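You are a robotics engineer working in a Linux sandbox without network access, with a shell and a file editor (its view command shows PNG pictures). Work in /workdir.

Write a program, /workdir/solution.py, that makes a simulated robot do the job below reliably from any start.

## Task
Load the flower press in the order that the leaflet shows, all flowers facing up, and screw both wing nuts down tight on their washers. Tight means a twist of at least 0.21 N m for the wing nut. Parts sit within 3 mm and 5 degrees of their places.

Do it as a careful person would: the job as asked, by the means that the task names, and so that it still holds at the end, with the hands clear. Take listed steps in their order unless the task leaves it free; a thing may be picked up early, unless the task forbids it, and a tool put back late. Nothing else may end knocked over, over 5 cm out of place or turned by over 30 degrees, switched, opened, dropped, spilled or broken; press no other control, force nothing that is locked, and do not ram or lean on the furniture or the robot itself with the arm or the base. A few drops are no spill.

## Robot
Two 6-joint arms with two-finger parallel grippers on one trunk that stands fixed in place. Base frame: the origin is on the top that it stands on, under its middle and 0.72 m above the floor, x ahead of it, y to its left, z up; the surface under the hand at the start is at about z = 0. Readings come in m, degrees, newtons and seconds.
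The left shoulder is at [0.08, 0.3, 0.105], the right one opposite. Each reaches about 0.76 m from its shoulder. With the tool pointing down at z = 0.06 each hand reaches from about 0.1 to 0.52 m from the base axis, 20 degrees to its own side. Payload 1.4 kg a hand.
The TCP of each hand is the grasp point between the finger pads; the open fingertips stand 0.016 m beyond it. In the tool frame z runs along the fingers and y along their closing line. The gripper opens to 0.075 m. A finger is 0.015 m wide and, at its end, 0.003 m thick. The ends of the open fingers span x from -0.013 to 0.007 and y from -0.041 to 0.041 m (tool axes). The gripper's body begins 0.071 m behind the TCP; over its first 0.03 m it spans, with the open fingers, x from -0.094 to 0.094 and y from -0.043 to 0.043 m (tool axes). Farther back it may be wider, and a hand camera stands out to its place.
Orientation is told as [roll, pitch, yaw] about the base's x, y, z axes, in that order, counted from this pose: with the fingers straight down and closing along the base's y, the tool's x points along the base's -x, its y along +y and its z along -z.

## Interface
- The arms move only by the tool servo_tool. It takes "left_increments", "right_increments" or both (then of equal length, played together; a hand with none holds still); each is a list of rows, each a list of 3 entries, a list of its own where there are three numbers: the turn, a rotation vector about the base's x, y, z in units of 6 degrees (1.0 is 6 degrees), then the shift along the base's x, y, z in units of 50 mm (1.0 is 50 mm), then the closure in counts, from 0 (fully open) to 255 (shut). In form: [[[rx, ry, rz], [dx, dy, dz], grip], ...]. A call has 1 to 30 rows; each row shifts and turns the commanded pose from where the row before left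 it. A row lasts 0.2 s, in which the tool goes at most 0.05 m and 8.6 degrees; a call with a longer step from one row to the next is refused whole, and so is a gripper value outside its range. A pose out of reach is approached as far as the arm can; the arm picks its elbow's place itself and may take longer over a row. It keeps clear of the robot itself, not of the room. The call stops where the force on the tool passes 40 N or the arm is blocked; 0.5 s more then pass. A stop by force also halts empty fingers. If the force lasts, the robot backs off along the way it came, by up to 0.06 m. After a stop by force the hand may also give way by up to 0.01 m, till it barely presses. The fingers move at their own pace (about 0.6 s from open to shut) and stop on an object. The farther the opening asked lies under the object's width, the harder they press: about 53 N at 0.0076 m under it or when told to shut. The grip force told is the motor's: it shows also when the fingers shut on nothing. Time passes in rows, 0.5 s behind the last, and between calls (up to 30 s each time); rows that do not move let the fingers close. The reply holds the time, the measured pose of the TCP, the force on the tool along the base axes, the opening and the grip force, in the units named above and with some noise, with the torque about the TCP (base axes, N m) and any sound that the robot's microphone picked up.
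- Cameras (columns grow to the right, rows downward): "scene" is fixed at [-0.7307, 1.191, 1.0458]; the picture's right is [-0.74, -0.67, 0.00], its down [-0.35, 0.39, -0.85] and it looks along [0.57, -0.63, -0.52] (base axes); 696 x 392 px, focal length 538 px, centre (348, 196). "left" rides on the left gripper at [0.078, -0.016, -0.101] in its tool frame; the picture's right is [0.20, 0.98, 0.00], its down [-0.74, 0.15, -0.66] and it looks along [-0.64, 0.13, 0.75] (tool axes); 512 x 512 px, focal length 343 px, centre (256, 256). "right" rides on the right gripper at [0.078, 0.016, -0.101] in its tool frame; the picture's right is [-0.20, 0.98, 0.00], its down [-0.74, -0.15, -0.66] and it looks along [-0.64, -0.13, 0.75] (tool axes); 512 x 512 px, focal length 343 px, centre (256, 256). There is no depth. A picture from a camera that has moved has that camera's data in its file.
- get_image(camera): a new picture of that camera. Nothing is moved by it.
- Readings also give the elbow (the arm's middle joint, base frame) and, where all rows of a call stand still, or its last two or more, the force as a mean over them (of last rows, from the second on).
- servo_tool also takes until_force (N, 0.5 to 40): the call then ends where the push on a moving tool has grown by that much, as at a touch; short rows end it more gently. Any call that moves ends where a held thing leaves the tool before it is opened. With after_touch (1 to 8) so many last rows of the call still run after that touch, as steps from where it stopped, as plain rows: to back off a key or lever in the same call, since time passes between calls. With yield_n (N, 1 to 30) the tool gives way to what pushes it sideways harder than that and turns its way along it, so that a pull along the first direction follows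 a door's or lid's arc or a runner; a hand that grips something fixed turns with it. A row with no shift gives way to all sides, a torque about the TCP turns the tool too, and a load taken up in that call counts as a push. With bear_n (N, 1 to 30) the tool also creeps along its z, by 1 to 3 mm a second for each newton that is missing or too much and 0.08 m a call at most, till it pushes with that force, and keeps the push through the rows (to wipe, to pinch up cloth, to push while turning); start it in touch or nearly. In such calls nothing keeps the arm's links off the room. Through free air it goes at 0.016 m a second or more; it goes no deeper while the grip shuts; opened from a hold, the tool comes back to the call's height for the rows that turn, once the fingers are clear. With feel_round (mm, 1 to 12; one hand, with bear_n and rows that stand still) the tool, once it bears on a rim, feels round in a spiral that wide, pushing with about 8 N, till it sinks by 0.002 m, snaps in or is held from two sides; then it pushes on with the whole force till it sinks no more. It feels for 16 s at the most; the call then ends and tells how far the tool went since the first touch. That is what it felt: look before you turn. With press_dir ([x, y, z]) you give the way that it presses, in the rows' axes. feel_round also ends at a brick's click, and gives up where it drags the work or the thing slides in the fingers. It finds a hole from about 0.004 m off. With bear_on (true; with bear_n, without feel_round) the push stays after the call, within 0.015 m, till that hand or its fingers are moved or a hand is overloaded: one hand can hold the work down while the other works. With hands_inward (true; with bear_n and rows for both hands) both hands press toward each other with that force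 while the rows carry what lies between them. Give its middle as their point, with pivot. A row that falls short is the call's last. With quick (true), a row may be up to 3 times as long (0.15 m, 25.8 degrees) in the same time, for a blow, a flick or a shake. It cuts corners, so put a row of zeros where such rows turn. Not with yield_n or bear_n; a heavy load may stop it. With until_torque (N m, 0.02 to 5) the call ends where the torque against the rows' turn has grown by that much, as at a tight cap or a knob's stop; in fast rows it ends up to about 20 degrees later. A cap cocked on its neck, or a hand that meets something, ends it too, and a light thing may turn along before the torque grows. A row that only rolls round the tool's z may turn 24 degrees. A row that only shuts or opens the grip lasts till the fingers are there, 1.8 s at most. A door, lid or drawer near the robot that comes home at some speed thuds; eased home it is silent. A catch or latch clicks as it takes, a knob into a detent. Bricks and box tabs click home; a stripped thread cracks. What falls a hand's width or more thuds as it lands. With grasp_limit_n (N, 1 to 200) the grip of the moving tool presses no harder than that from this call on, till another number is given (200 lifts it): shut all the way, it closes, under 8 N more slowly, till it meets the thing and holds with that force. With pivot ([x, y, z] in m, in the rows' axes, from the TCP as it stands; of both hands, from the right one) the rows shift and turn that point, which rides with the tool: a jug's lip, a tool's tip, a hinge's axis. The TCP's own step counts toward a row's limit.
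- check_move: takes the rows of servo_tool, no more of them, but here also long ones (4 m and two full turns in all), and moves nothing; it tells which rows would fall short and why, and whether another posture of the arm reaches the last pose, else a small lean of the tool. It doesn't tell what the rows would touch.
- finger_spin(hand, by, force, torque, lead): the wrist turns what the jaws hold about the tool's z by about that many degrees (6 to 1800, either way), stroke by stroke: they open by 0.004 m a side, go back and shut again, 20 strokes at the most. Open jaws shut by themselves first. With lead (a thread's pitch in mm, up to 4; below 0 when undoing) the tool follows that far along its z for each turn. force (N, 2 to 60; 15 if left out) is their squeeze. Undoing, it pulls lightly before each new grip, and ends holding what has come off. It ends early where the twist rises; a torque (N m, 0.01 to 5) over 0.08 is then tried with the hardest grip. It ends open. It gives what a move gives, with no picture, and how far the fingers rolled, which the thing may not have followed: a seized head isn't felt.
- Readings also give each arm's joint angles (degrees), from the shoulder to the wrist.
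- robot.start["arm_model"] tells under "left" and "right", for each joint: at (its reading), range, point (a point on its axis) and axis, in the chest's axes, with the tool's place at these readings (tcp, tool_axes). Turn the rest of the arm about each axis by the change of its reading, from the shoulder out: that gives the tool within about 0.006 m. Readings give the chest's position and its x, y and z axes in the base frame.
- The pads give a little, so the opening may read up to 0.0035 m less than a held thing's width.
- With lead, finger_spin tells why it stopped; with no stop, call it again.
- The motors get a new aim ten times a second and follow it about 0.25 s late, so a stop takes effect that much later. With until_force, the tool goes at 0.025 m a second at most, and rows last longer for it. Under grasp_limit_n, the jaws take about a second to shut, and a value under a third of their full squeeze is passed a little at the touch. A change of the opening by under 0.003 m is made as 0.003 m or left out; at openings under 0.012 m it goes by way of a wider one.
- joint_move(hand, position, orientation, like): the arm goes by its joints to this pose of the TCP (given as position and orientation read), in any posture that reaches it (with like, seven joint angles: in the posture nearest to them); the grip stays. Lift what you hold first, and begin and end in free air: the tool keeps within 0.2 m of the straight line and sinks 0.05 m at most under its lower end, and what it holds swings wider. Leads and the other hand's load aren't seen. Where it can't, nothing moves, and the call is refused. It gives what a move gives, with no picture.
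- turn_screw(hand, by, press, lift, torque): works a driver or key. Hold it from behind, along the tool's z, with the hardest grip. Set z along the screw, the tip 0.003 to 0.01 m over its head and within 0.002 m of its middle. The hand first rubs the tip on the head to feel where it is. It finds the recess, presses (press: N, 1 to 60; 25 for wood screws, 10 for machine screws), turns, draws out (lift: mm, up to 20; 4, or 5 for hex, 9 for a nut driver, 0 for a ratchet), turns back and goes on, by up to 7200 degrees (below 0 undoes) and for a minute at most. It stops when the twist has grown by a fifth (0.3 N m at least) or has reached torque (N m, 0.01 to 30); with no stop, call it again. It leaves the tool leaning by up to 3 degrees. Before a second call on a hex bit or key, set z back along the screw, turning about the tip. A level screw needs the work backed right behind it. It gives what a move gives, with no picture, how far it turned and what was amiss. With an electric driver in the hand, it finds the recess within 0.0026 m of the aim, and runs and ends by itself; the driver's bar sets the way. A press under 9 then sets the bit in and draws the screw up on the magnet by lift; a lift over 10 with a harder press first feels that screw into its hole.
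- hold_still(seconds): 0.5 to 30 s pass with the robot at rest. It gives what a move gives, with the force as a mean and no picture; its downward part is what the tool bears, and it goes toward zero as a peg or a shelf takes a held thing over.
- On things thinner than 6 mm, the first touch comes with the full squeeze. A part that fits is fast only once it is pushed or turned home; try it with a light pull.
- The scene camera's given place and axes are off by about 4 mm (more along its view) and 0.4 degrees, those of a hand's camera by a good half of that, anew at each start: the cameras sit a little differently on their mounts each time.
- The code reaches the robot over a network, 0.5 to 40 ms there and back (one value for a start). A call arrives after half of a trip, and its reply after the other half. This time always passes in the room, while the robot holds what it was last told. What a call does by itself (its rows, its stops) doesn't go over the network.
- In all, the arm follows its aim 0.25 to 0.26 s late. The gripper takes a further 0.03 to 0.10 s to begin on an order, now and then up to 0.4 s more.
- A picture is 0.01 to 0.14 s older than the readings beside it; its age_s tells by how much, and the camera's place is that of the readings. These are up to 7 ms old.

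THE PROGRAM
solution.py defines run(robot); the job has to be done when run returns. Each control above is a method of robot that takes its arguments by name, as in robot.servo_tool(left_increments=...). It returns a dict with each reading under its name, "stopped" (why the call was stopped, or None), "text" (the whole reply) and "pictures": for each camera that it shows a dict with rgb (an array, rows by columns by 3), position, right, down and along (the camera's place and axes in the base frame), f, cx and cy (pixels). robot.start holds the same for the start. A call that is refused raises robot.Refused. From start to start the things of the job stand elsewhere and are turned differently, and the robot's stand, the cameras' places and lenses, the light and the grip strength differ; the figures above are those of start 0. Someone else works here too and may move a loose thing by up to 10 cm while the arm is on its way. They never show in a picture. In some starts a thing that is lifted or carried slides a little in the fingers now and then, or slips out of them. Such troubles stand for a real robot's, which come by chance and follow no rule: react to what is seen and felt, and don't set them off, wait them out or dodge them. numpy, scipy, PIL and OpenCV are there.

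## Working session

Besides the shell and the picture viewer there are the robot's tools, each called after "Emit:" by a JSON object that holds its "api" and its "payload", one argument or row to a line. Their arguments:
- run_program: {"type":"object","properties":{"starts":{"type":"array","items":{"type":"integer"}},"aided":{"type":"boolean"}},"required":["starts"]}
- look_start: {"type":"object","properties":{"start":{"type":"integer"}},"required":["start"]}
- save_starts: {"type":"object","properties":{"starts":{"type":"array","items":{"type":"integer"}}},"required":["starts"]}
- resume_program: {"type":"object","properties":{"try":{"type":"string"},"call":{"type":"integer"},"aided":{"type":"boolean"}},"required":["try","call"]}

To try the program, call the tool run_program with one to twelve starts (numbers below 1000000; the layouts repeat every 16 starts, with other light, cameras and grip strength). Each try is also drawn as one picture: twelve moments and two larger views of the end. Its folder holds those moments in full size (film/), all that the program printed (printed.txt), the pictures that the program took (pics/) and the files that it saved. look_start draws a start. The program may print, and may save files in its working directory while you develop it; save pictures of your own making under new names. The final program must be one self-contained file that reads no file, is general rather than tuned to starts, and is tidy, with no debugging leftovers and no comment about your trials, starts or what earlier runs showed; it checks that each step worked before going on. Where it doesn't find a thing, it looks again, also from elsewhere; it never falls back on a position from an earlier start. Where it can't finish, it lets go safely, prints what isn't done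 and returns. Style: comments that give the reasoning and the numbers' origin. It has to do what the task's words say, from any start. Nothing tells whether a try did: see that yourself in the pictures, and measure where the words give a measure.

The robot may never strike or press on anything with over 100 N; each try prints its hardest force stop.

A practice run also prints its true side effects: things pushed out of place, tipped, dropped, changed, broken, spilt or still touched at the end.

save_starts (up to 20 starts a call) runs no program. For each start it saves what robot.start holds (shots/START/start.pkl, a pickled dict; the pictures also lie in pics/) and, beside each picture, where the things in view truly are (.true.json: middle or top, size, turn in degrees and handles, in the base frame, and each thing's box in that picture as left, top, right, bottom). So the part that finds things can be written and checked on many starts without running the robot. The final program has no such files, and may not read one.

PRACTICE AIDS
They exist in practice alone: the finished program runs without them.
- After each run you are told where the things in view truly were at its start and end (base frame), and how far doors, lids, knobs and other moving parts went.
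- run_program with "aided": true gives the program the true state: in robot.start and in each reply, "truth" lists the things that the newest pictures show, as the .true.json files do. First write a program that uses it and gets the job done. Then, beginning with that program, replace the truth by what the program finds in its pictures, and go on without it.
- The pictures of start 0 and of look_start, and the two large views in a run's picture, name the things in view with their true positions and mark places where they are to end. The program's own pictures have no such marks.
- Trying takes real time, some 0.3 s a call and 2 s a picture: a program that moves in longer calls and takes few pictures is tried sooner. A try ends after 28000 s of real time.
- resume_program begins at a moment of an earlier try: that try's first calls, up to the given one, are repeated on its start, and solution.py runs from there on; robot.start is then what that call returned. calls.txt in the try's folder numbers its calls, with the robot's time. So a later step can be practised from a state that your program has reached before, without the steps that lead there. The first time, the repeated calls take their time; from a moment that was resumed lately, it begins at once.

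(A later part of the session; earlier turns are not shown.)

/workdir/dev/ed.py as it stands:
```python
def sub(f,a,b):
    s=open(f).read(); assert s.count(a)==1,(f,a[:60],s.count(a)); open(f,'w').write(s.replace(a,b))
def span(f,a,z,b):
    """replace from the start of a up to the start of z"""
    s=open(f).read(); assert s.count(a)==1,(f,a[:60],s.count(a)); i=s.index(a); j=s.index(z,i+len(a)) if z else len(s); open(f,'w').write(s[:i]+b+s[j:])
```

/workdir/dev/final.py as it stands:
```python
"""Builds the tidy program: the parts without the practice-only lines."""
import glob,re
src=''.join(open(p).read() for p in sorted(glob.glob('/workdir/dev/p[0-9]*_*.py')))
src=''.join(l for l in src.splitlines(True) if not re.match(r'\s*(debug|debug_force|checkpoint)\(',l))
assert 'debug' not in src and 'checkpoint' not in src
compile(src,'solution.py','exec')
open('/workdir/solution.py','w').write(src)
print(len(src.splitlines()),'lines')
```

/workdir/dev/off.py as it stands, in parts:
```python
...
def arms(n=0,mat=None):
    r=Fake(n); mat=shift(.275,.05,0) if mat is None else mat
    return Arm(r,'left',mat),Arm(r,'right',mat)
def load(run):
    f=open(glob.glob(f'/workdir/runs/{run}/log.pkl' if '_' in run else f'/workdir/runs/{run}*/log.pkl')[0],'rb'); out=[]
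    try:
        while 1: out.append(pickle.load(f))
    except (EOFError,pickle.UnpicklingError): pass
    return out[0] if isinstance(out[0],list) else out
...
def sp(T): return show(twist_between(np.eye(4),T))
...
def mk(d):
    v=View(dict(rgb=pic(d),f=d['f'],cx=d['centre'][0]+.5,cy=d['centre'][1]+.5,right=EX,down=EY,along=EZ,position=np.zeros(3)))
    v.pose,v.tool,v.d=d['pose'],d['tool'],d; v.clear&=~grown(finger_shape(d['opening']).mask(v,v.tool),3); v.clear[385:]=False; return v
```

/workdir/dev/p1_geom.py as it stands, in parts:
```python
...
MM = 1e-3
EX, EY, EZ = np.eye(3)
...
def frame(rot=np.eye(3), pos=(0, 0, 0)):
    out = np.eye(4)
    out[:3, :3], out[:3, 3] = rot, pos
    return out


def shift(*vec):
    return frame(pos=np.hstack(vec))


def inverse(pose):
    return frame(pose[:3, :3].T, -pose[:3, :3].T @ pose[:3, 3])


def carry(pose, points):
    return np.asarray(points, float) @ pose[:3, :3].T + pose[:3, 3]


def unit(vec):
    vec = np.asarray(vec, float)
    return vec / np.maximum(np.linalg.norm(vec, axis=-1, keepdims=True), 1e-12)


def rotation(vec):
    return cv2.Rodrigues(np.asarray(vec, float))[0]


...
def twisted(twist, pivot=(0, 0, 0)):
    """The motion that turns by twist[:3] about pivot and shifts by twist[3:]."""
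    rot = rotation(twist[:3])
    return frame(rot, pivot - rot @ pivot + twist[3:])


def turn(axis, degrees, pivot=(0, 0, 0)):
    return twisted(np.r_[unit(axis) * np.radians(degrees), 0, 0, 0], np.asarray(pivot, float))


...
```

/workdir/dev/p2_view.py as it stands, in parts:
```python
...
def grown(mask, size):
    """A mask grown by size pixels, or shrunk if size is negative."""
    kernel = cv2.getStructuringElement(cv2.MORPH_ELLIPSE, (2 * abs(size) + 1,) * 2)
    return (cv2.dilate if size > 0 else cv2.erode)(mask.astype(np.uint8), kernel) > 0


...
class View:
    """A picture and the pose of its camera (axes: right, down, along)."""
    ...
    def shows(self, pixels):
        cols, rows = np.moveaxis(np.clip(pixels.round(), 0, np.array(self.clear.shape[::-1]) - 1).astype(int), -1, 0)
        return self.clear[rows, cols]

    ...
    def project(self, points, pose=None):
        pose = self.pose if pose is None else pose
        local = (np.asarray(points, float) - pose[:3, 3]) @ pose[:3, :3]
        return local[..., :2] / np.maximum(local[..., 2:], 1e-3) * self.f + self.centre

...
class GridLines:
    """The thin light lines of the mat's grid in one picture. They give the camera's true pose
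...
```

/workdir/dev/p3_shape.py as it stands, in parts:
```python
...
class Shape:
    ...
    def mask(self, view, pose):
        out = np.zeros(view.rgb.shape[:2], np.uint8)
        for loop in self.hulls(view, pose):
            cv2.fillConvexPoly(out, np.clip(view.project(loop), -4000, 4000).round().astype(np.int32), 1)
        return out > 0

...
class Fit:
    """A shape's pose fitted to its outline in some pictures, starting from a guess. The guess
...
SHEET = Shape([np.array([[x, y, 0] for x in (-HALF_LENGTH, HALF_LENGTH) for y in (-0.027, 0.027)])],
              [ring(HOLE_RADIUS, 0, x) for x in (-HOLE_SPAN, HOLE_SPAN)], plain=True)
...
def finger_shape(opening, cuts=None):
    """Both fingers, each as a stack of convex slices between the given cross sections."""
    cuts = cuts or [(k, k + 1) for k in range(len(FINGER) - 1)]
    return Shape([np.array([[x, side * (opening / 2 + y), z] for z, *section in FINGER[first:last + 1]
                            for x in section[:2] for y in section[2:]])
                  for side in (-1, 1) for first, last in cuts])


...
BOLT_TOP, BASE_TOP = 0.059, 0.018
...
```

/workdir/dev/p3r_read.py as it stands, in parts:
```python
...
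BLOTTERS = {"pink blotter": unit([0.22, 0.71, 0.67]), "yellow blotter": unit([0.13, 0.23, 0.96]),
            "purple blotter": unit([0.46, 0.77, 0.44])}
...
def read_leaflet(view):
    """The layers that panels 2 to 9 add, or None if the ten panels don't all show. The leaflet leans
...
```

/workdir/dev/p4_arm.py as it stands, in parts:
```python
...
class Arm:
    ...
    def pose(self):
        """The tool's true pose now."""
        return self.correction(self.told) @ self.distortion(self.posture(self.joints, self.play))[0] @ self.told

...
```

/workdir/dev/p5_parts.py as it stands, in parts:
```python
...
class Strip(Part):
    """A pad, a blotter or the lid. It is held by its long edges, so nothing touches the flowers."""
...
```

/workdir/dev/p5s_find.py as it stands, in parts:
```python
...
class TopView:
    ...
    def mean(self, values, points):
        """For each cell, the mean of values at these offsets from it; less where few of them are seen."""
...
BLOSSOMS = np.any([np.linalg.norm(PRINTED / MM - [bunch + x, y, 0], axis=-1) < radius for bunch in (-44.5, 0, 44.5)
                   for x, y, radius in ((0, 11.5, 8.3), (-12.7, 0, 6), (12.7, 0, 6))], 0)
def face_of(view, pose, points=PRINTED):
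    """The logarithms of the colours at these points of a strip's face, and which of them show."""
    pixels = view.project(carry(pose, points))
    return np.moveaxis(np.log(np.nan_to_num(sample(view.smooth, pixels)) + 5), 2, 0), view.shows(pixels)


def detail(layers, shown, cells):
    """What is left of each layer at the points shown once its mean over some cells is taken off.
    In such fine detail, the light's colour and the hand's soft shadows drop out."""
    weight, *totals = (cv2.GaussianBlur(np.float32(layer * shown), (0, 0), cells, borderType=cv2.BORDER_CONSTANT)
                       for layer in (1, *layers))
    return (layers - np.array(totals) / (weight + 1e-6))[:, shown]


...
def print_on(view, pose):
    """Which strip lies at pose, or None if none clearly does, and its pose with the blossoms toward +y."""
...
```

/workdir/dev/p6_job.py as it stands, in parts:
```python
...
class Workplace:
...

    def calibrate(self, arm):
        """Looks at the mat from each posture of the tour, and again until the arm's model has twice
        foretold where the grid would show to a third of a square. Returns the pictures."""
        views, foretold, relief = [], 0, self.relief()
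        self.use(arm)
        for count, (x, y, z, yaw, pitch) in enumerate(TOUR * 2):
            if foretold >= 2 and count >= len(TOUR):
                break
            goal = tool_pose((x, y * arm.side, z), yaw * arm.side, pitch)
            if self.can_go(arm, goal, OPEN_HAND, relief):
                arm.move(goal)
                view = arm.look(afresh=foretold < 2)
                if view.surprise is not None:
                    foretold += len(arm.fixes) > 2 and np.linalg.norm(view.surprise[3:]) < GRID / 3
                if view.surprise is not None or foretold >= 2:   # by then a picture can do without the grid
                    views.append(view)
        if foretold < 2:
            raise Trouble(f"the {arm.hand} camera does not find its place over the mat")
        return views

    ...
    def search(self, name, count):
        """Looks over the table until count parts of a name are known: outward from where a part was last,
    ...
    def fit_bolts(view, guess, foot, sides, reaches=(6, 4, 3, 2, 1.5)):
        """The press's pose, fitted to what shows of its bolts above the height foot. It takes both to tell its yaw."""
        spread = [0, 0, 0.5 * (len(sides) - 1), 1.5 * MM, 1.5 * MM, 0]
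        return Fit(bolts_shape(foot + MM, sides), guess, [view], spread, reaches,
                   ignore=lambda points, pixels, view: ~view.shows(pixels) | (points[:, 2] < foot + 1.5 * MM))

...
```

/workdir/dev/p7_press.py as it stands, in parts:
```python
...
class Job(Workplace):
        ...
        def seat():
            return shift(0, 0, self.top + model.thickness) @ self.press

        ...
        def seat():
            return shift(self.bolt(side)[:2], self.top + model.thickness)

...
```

View /tmp/s.png

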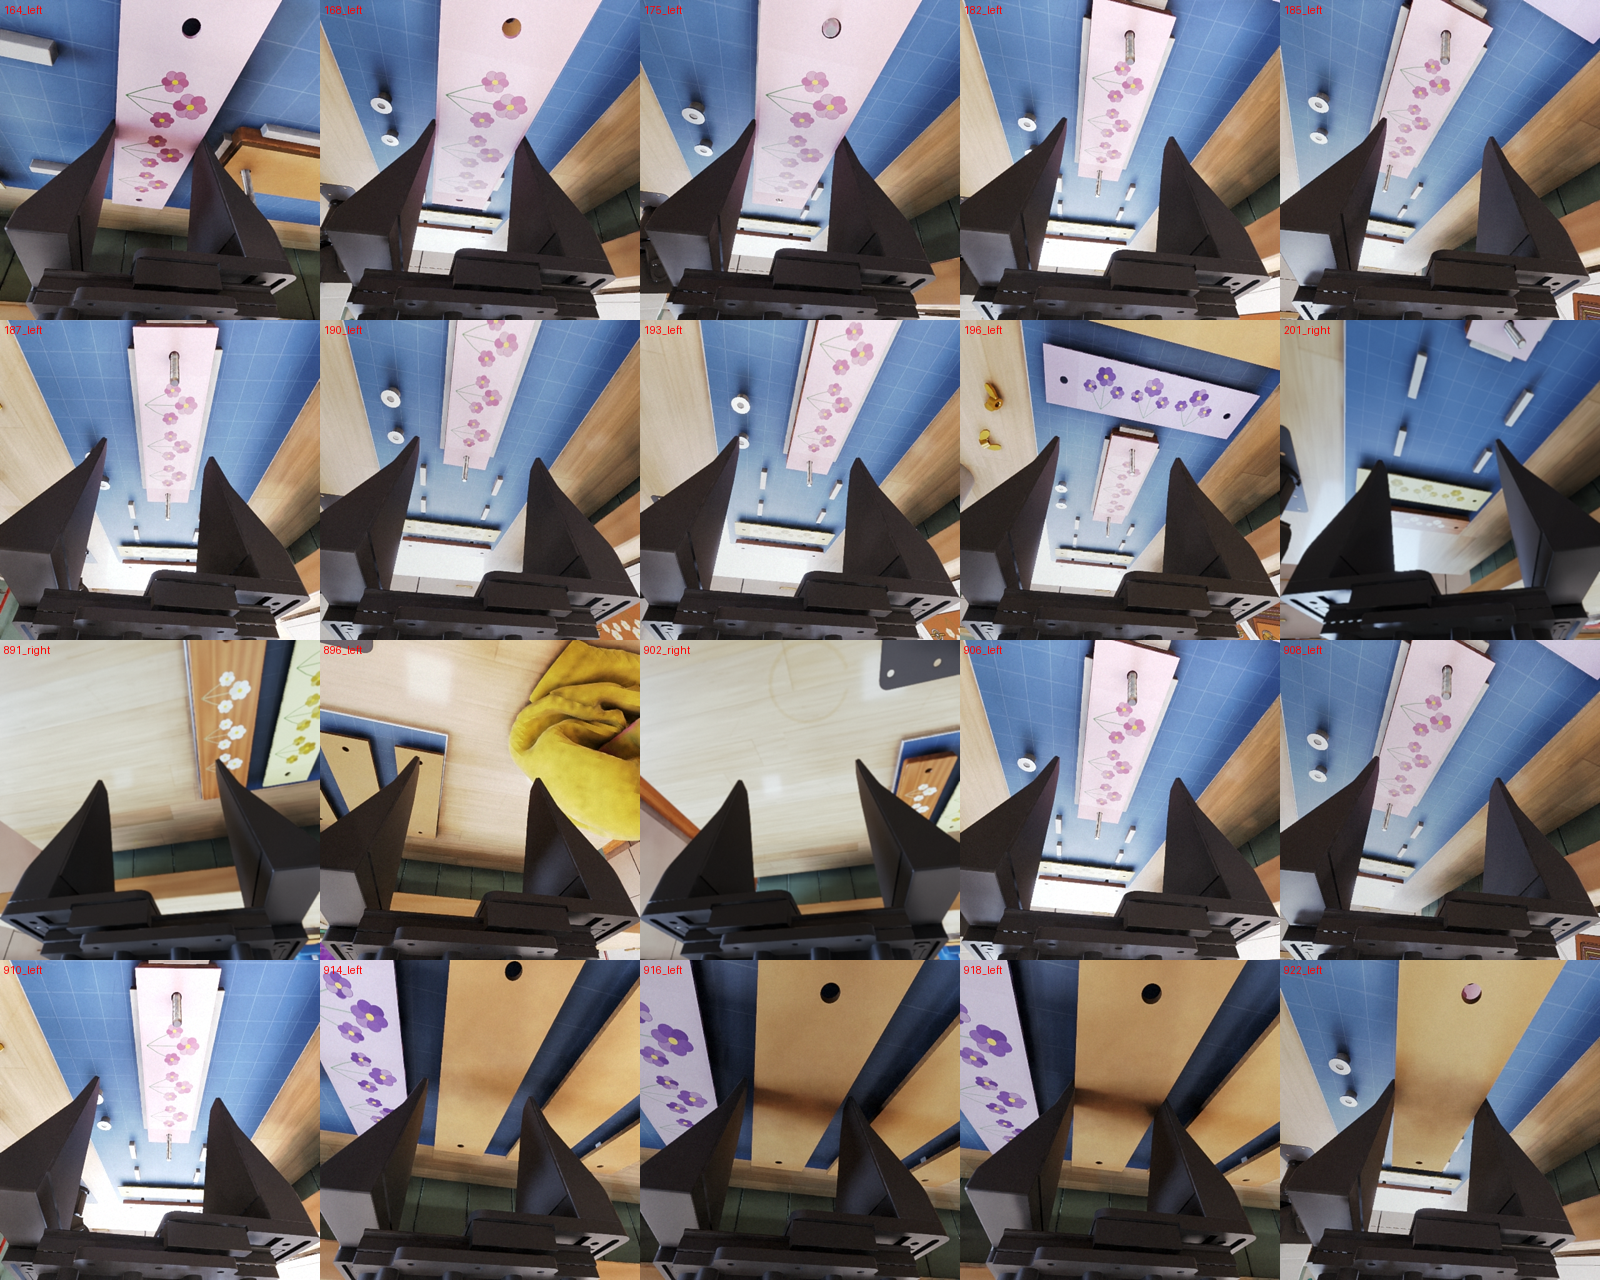

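```bash
cd /workdir/dev; cat > /tmp/p1.py <<'E'
exec(open('/workdir/dev/off.py').read())
from PIL import Image
def debug(*a): pass
def vw(n):
    f=f'/workdir/runs/065_start245/pics/{n:03d}_left'; c=json.load(open(f+'.json')); c={k:(np.array(v) if isinstance(v,list) else v) for k,v in c.items()}
    c['rgb']=np.array(Image.open(f+'.png').convert('RGB')); v=View(c)
    a=arms()[0]; v.pose=inverse(shift(.275,.05,0))@v.told; v.tool=v.pose@inverse(a.mount)
    v.clear&=~grown(finger_shape(.066).mask(v,v.tool),8); v.clear[385:]=False
    g=GridLines(v); r=g.search(v.pose); best=None
    for dx in(-1,0,1):
        for dy in(-1,0,1):
            v.pose=shift(dx*.02,dy*.02,0)@r[0]
            s=Fit(SHEET,shift(0,0,.024)@turn(EZ,-90),[v],[.1,.1,1,MM,MM,.2*MM],(4,2.5,1.5)).support
            if best is None or s>best[0]: best=(s,v.pose)
    v.pose=best[1]; return v
ims=[]
for n in (182,185,187,906,908,910):
    v=vw(n); press=turn(EZ,-90); seat=shift(0,0,BASE_TOP+.006)@press
    fit=Fit(SHEET,seat,[v],[.1,.1,1,MM,MM,.2*MM],(4,2.5,1.5))
    bolts=[Workplace.fit_bolts(v,press,seat[2,3],[s]).support for s in(-1,1)]
    print(n,sp(inverse(seat)@fit.pose),round(fit.support,2),print_on(v,fit.pose)[0],np.round(bolts,2))
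E
python3 /tmp/p1.py; cd /workdir; python3 - <<'E'
import glob,re,numpy as np,collections
rows=[]
for f in sorted(glob.glob('runs/*/debug.txt')):
    if int(f.split('/')[1][:3])<36: continue
    for l in open(f):
        m=re.search(r'placed (.*?) \[(.*?)\] ([\d.]+) (.*?) \[(.*?)\]',l)
        if m: rows.append((f.split('/')[1],m.group(1),np.array(m.group(2).split(),float),float(m.group(3)),m.group(4),np.array(m.group(5).split(),float)))
print(len(rows))
ok=[r for r in rows if r[3]>.36 and r[5].min()>.25 and r[4]==r[1]]
for k in ('pad','pink','yellow','purple','lid'):
    a=[r for r in ok if r[1].startswith(k)]
    print(k,len(a),'outline',np.percentile([r[3] for r in a],[0,5,50]).round(2),'near',np.percentile([r[5][0] for r in a],[0,5,50]).round(2),'far',np.percentile([r[5][1] for r in a],[0,5,50]).round(2))
for r in rows:
    if not any(r is o for o in ok): print(r[0],r[1],r[2][2:].round(1),r[3],r[4],r[5])
E
```

```text
272
pad 121 outline [0.44 0.47 0.59] near [0.33 0.44 0.53] far [0.27 0.36 0.52]
pink 32 outline [0.51 0.54 0.66] near [0.43 0.51 0.6 ] far [0.28 0.31 0.45]
yellow 30 outline [0.4  0.47 0.62] near [0.44 0.52 0.6 ] far [0.36 0.4  0.52]
purple 31 outline [0.42 0.43 0.56] near [0.4  0.44 0.59] far [0.4  0.44 0.55]
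lid 28 outline [0.42 0.42 0.51] near [0.5  0.5  0.58] far [0.39 0.52 0.62]
036_start138 pink [-0.1  0.9 -0.1  0.2] 0.66 pink [0.59 0.  ]
041_start164 lid [-0.2 -0.5  0.7 -0. ] 0.33 pad [0.54 0.71]
041_start164 lid [-0.2 -0.5  0.8  0. ] 0.33 pad [0.53 0.71]
041_start164 lid [-0.1 -0.5  0.8 -0. ] 0.35 pad [0.57 0.38]
041_start168 lid [ 0.4 -0.7  1.2 -0. ] 0.17 pad [0.53 0.56]
041_start174 pad [-0.2 -0.6 -0.5 -0.1] 0.4 yellow [0.68 0.73]
041_start174 pad [-0.2 -0.6 -0.5 -0.1] 0.42 yellow [0.7  0.73]
046_start176 pad [ 0.1 -0.6 -0.1 -0.1] 0.56 None [0.59 0.55]
046_start176 yellow [ 0.1 -0.1  0.3 -0.3] 0.59 pad [0.62 0.69]
046_start176 yellow [ 0.1 -0.1  0.2 -0.2] 0.58 pad [0.63 0.67]
046_start176 yellow [ 0.2 -0.1  0.4 -0.2] 0.42 None [0.63 0.66]
046_start176 yellow [ 0.3  0.1 -1.7 -0.2] 0.4 None [0.64 0.7 ]
046_start176 yellow [ 0.  -1.   0.3 -0.2] 0.42 None [0.58 0.65]
046_start176 purple [-0.1  0.2  0.4 -0.3] 0.58 pad [0.61 0.67]
046_start177 yellow [-0.1  0.2  0.6 -0.2] 0.41 None [0.45 0.66]
046_start177 yellow [-0.   0.   0.5 -0.2] 0.52 pad [0.54 0.52]
046_start177 yellow [-0.  -0.   0.5 -0.3] 0.51 pad [0.54 0.57]
046_start177 yellow [ 0.   0.1  0.5 -0.3] 0.51 pad [0.6  0.64]
046_start177 yellow [-0.  -0.   0.5 -0.3] 0.49 pad [0.5  0.55]
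046_start177 lid [-0.   0.2  1.4 -0.1] 0.35 pad [0.59 0.65]
046_start182 yellow [-0.1  0.   0.5 -0.3] 0.59 pad [0.7  0.63]
046_start182 pad [-0.2 -0.7 -0.6 -0.2] 0.31 None [0.7  0.75]
046_start182 lid [-0.  -0.8  0.6 -0.1] 0.39 pad [0.58 0.7 ]
046_start183 purple [-0.5 -1.5 -0.2 -0.1] 0.37 pad [0.54 0.6 ]
046_start185 pink [-0.4 -1.7  0.1 -0.2] 0.41 None [0.5  0.38]
046_start185 pink [-0.4 -1.8  0.3 -0.2] 0.4 None [0.54 0.52]
046_start185 yellow [-0.5 -0.4 -0.8 -0.1] 0.42 None [0.48 0.56]
046_start185 pad [-0.1  0.  -0.9  0.1] 0.37 None [0.59 0.66]
046_start185 lid [-0.  -0.6  0.7 -0. ] 0.32 pad [0.49 0.66]
046_start185 lid [ 0.1 -0.6  0.8  0. ] 0.27 None [0.54 0.61]Traceback (most recent call last):
  File "/tmp/p1.py", line 18, in <module>
    v=vw(n); press=turn(EZ,-90); seat=shift(0,0,BASE_TOP+.006)@press
  File "/tmp/p1.py", line 7, in vw
    a=arms()[0]; v.pose=inverse(shift(.275,.05,0))@v.told; v.tool=v.pose@inverse(a.mount)
      ~~~~^^
  File "<string>", line 9, in arms
  File "<string>", line 759, in __init__
  File "<string>", line 776, in take
NameError: name 'debug_force' is not defined
```

```bash
cd /workdir/dev; sed -i 's/^def debug(\*a): pass/def debug(*a): pass\ndebug_force=debug/' /tmp/p1.py; python3 /tmp/p1.py; grep -n "^def bolts_shape" -A12 p3_shape.py
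```

```text
182 [ 0.01  0.05  0.03 -1.25 -0.52  0.07] 0.67 purple blotter [0.66 0.55]
185 [ 0.01  0.02  0.08 -1.26 -0.59  0.2 ] 0.62 purple blotter [0.66 0.57]
187 [ 0.   -0.05  0.02 -1.44 -0.52  0.19] 0.62 purple blotter [0.64 0.48]
906 [ 0.    0.04  0.03 -1.26 -0.5   0.09] 0.66 purple blotter [0.65 0.48]
908 [ 0.01  0.04  0.05 -1.26 -0.64  0.18] 0.62 purple blotter [0.63 0.66]
910 [ 0.   -0.05  0.03 -1.54 -0.5   0.24] 0.63 pink blotter [0.68 0.48]
227:def bolts_shape(foot, sides=(-1, 1)):
228-    """The bolts from the height foot up, in the press's frame (x along it, z = 0 on the table)."""
229-    cuts = ((2.9 * MM, foot), (2.9 * MM, BOLT_TOP - 1.5 * MM), (2.0 * MM, BOLT_TOP))
230-    return Shape([np.vstack([ring(*cut, side * HOLE_SPAN) for cut in cuts]) for side in sides],
231-                 [ring(2.05 * MM, BOLT_TOP, side * HOLE_SPAN) for side in sides])
```

```bash
cd /workdir/dev; grep -n -B3 -A3 "^BLOTTERS" p*.py; grep -n "BLOTTERS" p*.py | cut -c1-170; cat > /tmp/p2.py <<'E'
src=open('/tmp/p1.py').read(); exec(src[:src.index('ims=[]')])
import re
def like(view,pose):
    levels,shown=face_of(view,pose)
    if shown.mean()<.25: return None
    seen=detail(levels,shown,3); raw=unit(detail(np.array([BLOSSOMS,BLOSSOMS[::-1,::-1]]),shown,3))@-seen.T
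    l=raw/np.linalg.norm(seen); way=np.linalg.norm(l,axis=1).argmax()
    return np.r_[l[way],raw[way]/np.sqrt(shown.sum()),np.median(levels[:,shown],1)]
out=[]
for n in (182,185,187,906,908,910):
    v=vw(n); fit=Fit(SHEET,shift(0,0,BASE_TOP+.006)@turn(EZ,-90),[v],[.1,.1,1,MM,MM,.2*MM],(4,2.5,1.5)); out.append(('245','pink','press',like(v,fit.pose)))
def T(s): return twisted(np.r_[np.radians(s[:3]),s[3:]*1e-3],np.zeros(3))
for p in sorted(glob.glob('/workdir/runs/*/log.pkl')):
    run=p.split('/')[3]
    if int(run[:3]) not in (32,33,36,41,46,50,53,63): continue
    log=load(run); top=None
    if not log or log[0]['tag']!='calibrate': continue
    txt=open(p.replace('log.pkl','debug.txt')).read()
    for m in re.finditer(r'\[(\d+) #\d+\] hover (pink|yellow|purple)(?: blotter)? \[(.*?)\] ([\d.]+)',txt):
        if float(m.group(4))>.45:
            s=np.array(m.group(3).split(),float); pose=frame(rotation(np.radians(s[:3])),s[3:]*1e-3)
            out.append((run,m.group(2),'hover',like(mk(log[int(m.group(1))]),pose)))
    for m in re.finditer(r'\[(\d+) #\d+\] DONE laying the (pink|yellow|purple)',txt):
        v=mk(log[int(m.group(1))]); z=BASE_TOP+dict(pink=.006,yellow=.012,purple=.018)[m.group(2)]
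        fit=Fit(SHEET,shift(0,0,z)@turn(EZ,-90),[v],[.1,.1,1,MM,MM,.2*MM],(4,2.5,1.5)); out.append((run,m.group(2),'press',like(v,fit.pose)))
    for d in log[:8]:
        if d['fixed'] and d['hand']=='right':
            v=mk(d)
            for name,y in (('purple',-.145),('pink',-.227),('yellow',-.309)):
                pose=shift(0,y,.017)
                if v.shows(v.project(carry(pose,Strip.FACE))).mean()>.5:
                    fit=Fit(SHEET,pose,[v],(2,3,3,4*MM,4*MM,3*MM),(10,6,4,2.5,1.5))
                    if fit.support>.5: out.append((run,name,'tour',like(v,fit.pose)))
out=[o for o in out if o[3] is not None and np.linalg.norm(o[3][:3])>.28]; pickle.dump(out,open('/tmp/like.pkl','wb'))
for name in('pink','purple','yellow'):
    for kind in('tour','hover','press'):
        a=np.array([o[3] for o in out if o[1]==name and o[2]==kind]); u=unit(a[:,:3])
        wrong=sum(max(BLOTTERS,key=lambda n:BLOTTERS[n]@x).split()[0]!=name for x in u)
        print(name,kind,len(a),'wrong',wrong,'mean',u.mean(0),'R/G',np.percentile(u[:,0]/u[:,1],[0,5,50,95,100]),'B/G',np.percentile(u[:,2]/u[:,1],[0,50,100]))
print([unit(o[3][:3]) for o in out[:6]])
E
time python3 /tmp/p2.py
```

```text
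p3r_read.py-6-
p3r_read.py-7-# The share of red, green and blue that each blotter's flowers take out of the light, on the page
p3r_read.py-8-# and on their paper. Unlike the colours themselves, this holds in any light.
p3r_read.py:9:BLOTTERS = {"pink blotter": unit([0.22, 0.71, 0.67]), "yellow blotter": unit([0.13, 0.23, 0.96]),
p3r_read.py-10-            "purple blotter": unit([0.46, 0.77, 0.44])}
p3r_read.py-11-
p3r_read.py-12-
p3r_read.py:9:BLOTTERS = {"pink blotter": unit([0.22, 0.71, 0.67]), "yellow blotter": unit([0.13, 0.23, 0.96]),
p3r_read.py:56:    pale = np.argsort(np.linalg.norm(absorbed, axis=1))[:len(BLOTTERS)]
p3r_read.py:57:    likeness = unit(absorbed[pale]) @ np.array(list(BLOTTERS.values())).T
p3r_read.py:58:    names = {pale[row]: list(BLOTTERS)[col] for row, col in zip(*linear_sum_assignment(-likeness))}
p5s_find.py:85:        name = max(BLOTTERS, key=lambda name: BLOTTERS[name] @ likeness[way])
p6_job.py:14:STRIPS = {"pad": 4, **dict.fromkeys(BLOTTERS, 1), "lid": 1}   # how many of each the kit has
pink tour 189 wrong 0 mean [0.24 0.74 0.62] R/G [0.09 0.22 0.34 0.38 0.41] B/G [0.7  0.85 0.99]
pink hover 52 wrong 0 mean [0.25 0.74 0.62] R/G [0.24 0.31 0.34 0.4  0.42] B/G [0.73 0.85 0.97]
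pink press 52 wrong 5 mean [0.27 0.75 0.6 ] R/G [0.06 0.27 0.36 0.45 0.49] B/G [0.65 0.82 0.93]
purple tour 275 wrong 0 mean [0.5  0.76 0.42] R/G [0.48 0.58 0.67 0.73 0.77] B/G [0.21 0.56 0.73]
purple hover 68 wrong 0 mean [0.5  0.76 0.41] R/G [0.56 0.58 0.64 0.73 0.75] B/G [0.4  0.53 0.66]
purple press 43 wrong 0 mean [0.5  0.76 0.4 ] R/G [0.57 0.6  0.65 0.73 0.76] B/G [0.46 0.52 0.64]
yellow tour 186 wrong 0 mean [0.14 0.23 0.96] R/G [0.28 0.51 0.63 0.72 0.78] B/G [3.09 4.15 7.02]
yellow hover 94 wrong 0 mean [0.17 0.26 0.95] R/G [0.36 0.58 0.66 0.71 0.74] B/G [2.28 4.2  5.94]
yellow press 44 wrong 0 mean [0.16 0.23 0.96] R/G [0.14 0.62 0.69 0.76 0.8 ] B/G [ 3.1   4.33 15.26]
[array([0.34, 0.77, 0.54]), array([0.34, 0.77, 0.54]), array([0.35, 0.75, 0.55]), array([0.34, 0.77, 0.54]), array([0.34, 0.77, 0.54]), array([0.26, 0.81, 0.53])]
real	0m16.721s
user	0m12.891s
sys	0m1.875s
```

```bash
cd /workdir/dev; cat > /tmp/p3.py <<'E'
exec(open('/workdir/dev/off.py').read())
def debug(*a): pass
out=pickle.load(open('/tmp/like.pkl','rb')); OLD=dict(BLOTTERS)
NEW={"pink blotter": unit([0.25, 0.74, 0.62]), "yellow blotter": unit([0.15, 0.24, 0.96]),"purple blotter": unit([0.50, 0.76, 0.41])}
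for B in (OLD,NEW):
    p,q=B['pink blotter'],B['purple blotter']
    for name in('pink','purple'):
        u=unit(np.array([o[3][:3] for o in out if o[1]==name])); m=u@(p-q)/(p@(p-q))*(1 if name=='pink' else -1)
        print(name,len(u),'margin (1 = at the reference)',np.percentile(m,[0,1,5,50]))
same=n=0
for p in sorted(glob.glob('/workdir/runs/*/log.pkl')):
    run=p.split('/')[3]
    if int(run[:3]) not in (33,36,41,46,50,53,63): continue
    d=[d for d in load(run) if d['tag']=='read_order'][-1:]
    if d:
        r=[]
        for B in (OLD,NEW):
            BLOTTERS.update(B); r.append(read_leaflet(mk(d[0])))
        n+=1; same+=r[0]==r[1] and r[0] is not None
print(n,same,r[1])
E
python3 /tmp/p3.py; cd /workdir; python3 - <<'E'
import glob,json,re,numpy as np
from PIL import Image, ImageDraw
num=lambda f:int(re.search(r'/(\d+)_[lr]',f).group(1))
fs=sorted(glob.glob('runs/065_start241/pics/*_[lr]*.png'),key=num)
pos=lambda f:np.array(json.load(open(f[:-4]+'.json'))['position'])
low=[f for f in fs if 100<num(f)<520]
# the long run of pictures from one place is the straddling that failed
k=next(i for i in range(len(low)-7) if max(np.linalg.norm(pos(low[i])-pos(g)) for g in low[i:i+7])<.04)
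out=low[k:k+20]; print([num(f) for f in out])
S=Image.new('RGB',(5*320,4*320))
for k,f in enumerate(out):
    im=Image.open(f).convert('RGB').resize((320,320)); ImageDraw.Draw(im).text((4,4),f.split('/')[-1][:-4],fill=(255,0,0)); S.paste(im,((k%5)*320,(k//5)*320))
S.save('/tmp/s.png')
E
```

```text
pink 293 margin (1 = at the reference) [-0.08 -0.06  0.22  0.64]
purple 386 margin (1 = at the reference) [0.7  0.84 0.93 1.27]
pink 293 margin (1 = at the reference) [0.26 0.29 0.58 0.99]
purple 386 margin (1 = at the reference) [0.46 0.56 0.65 1.  ]
38 38 ['pad', 'pink blotter', 'pad', 'yellow blotter', 'pad', 'purple blotter', 'pad', 'lid']
[182, 190, 197, 205, 212, 220, 227, 235, 240, 243, 253, 262, 264, 272, 275, 279, 287, 294, 297, 301]
```

View /tmp/s.png

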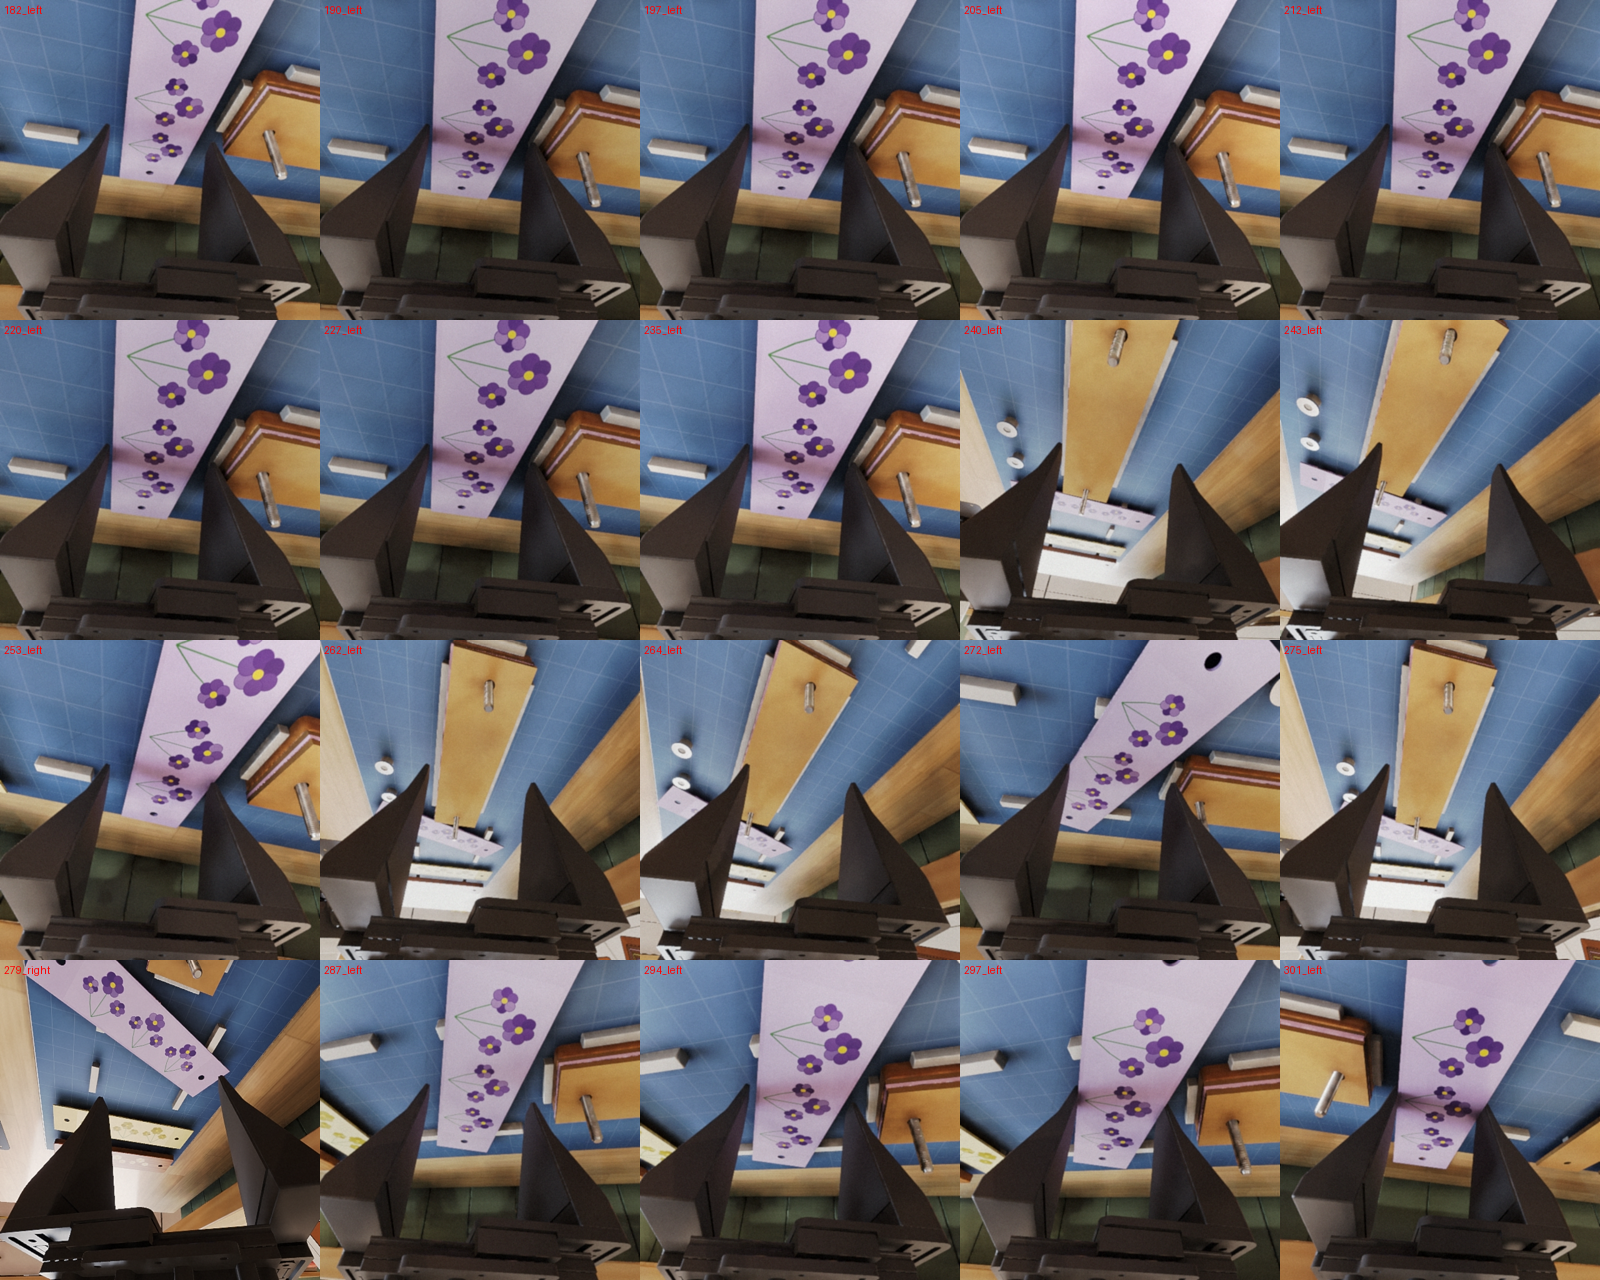

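```bash
cd /workdir/dev; PYTHONPATH=. python3 - <<'E'
from ed import sub
sub('p3r_read.py','''BLOTTERS = {"pink blotter": unit([0.22, 0.71, 0.67]), "yellow blotter": unit([0.13, 0.23, 0.96]),
            "purple blotter": unit([0.46, 0.77, 0.44])}''','''BLOTTERS = {"pink blotter": unit([0.25, 0.74, 0.62]), "yellow blotter": unit([0.15, 0.24, 0.96]),
            "purple blotter": unit([0.50, 0.76, 0.41])}''')
sub('p3r_read.py','Unlike the colours themselves, this holds in any light.','Unlike the colours themselves, this changes little with the light.')
E
python3 final.py; python3 lint.py; awk 'length>120' ../solution.py; cd ..; cp solution.py final_v6.py; diff final_v5.py final_v6.py; md5sum solution.py; grep -n -i -E "debug|checkpoint|pickle|\bopen\(|trial|earlier run|start [0-9]" solution.py
```

```text
2515 lines
unused def run
unused local step let_go
581,583c581,583
< # and on their paper. Unlike the colours themselves, this holds in any light.
< BLOTTERS = {"pink blotter": unit([0.22, 0.71, 0.67]), "yellow blotter": unit([0.13, 0.23, 0.96]),
<             "purple blotter": unit([0.46, 0.77, 0.44])}
---
> # and on their paper. Unlike the colours themselves, this changes little with the light.
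> BLOTTERS = {"pink blotter": unit([0.25, 0.74, 0.62]), "yellow blotter": unit([0.15, 0.24, 0.96]),
>             "purple blotter": unit([0.50, 0.76, 0.41])}
668294e48583934303b9aa54e9dc479e  solution.py
```

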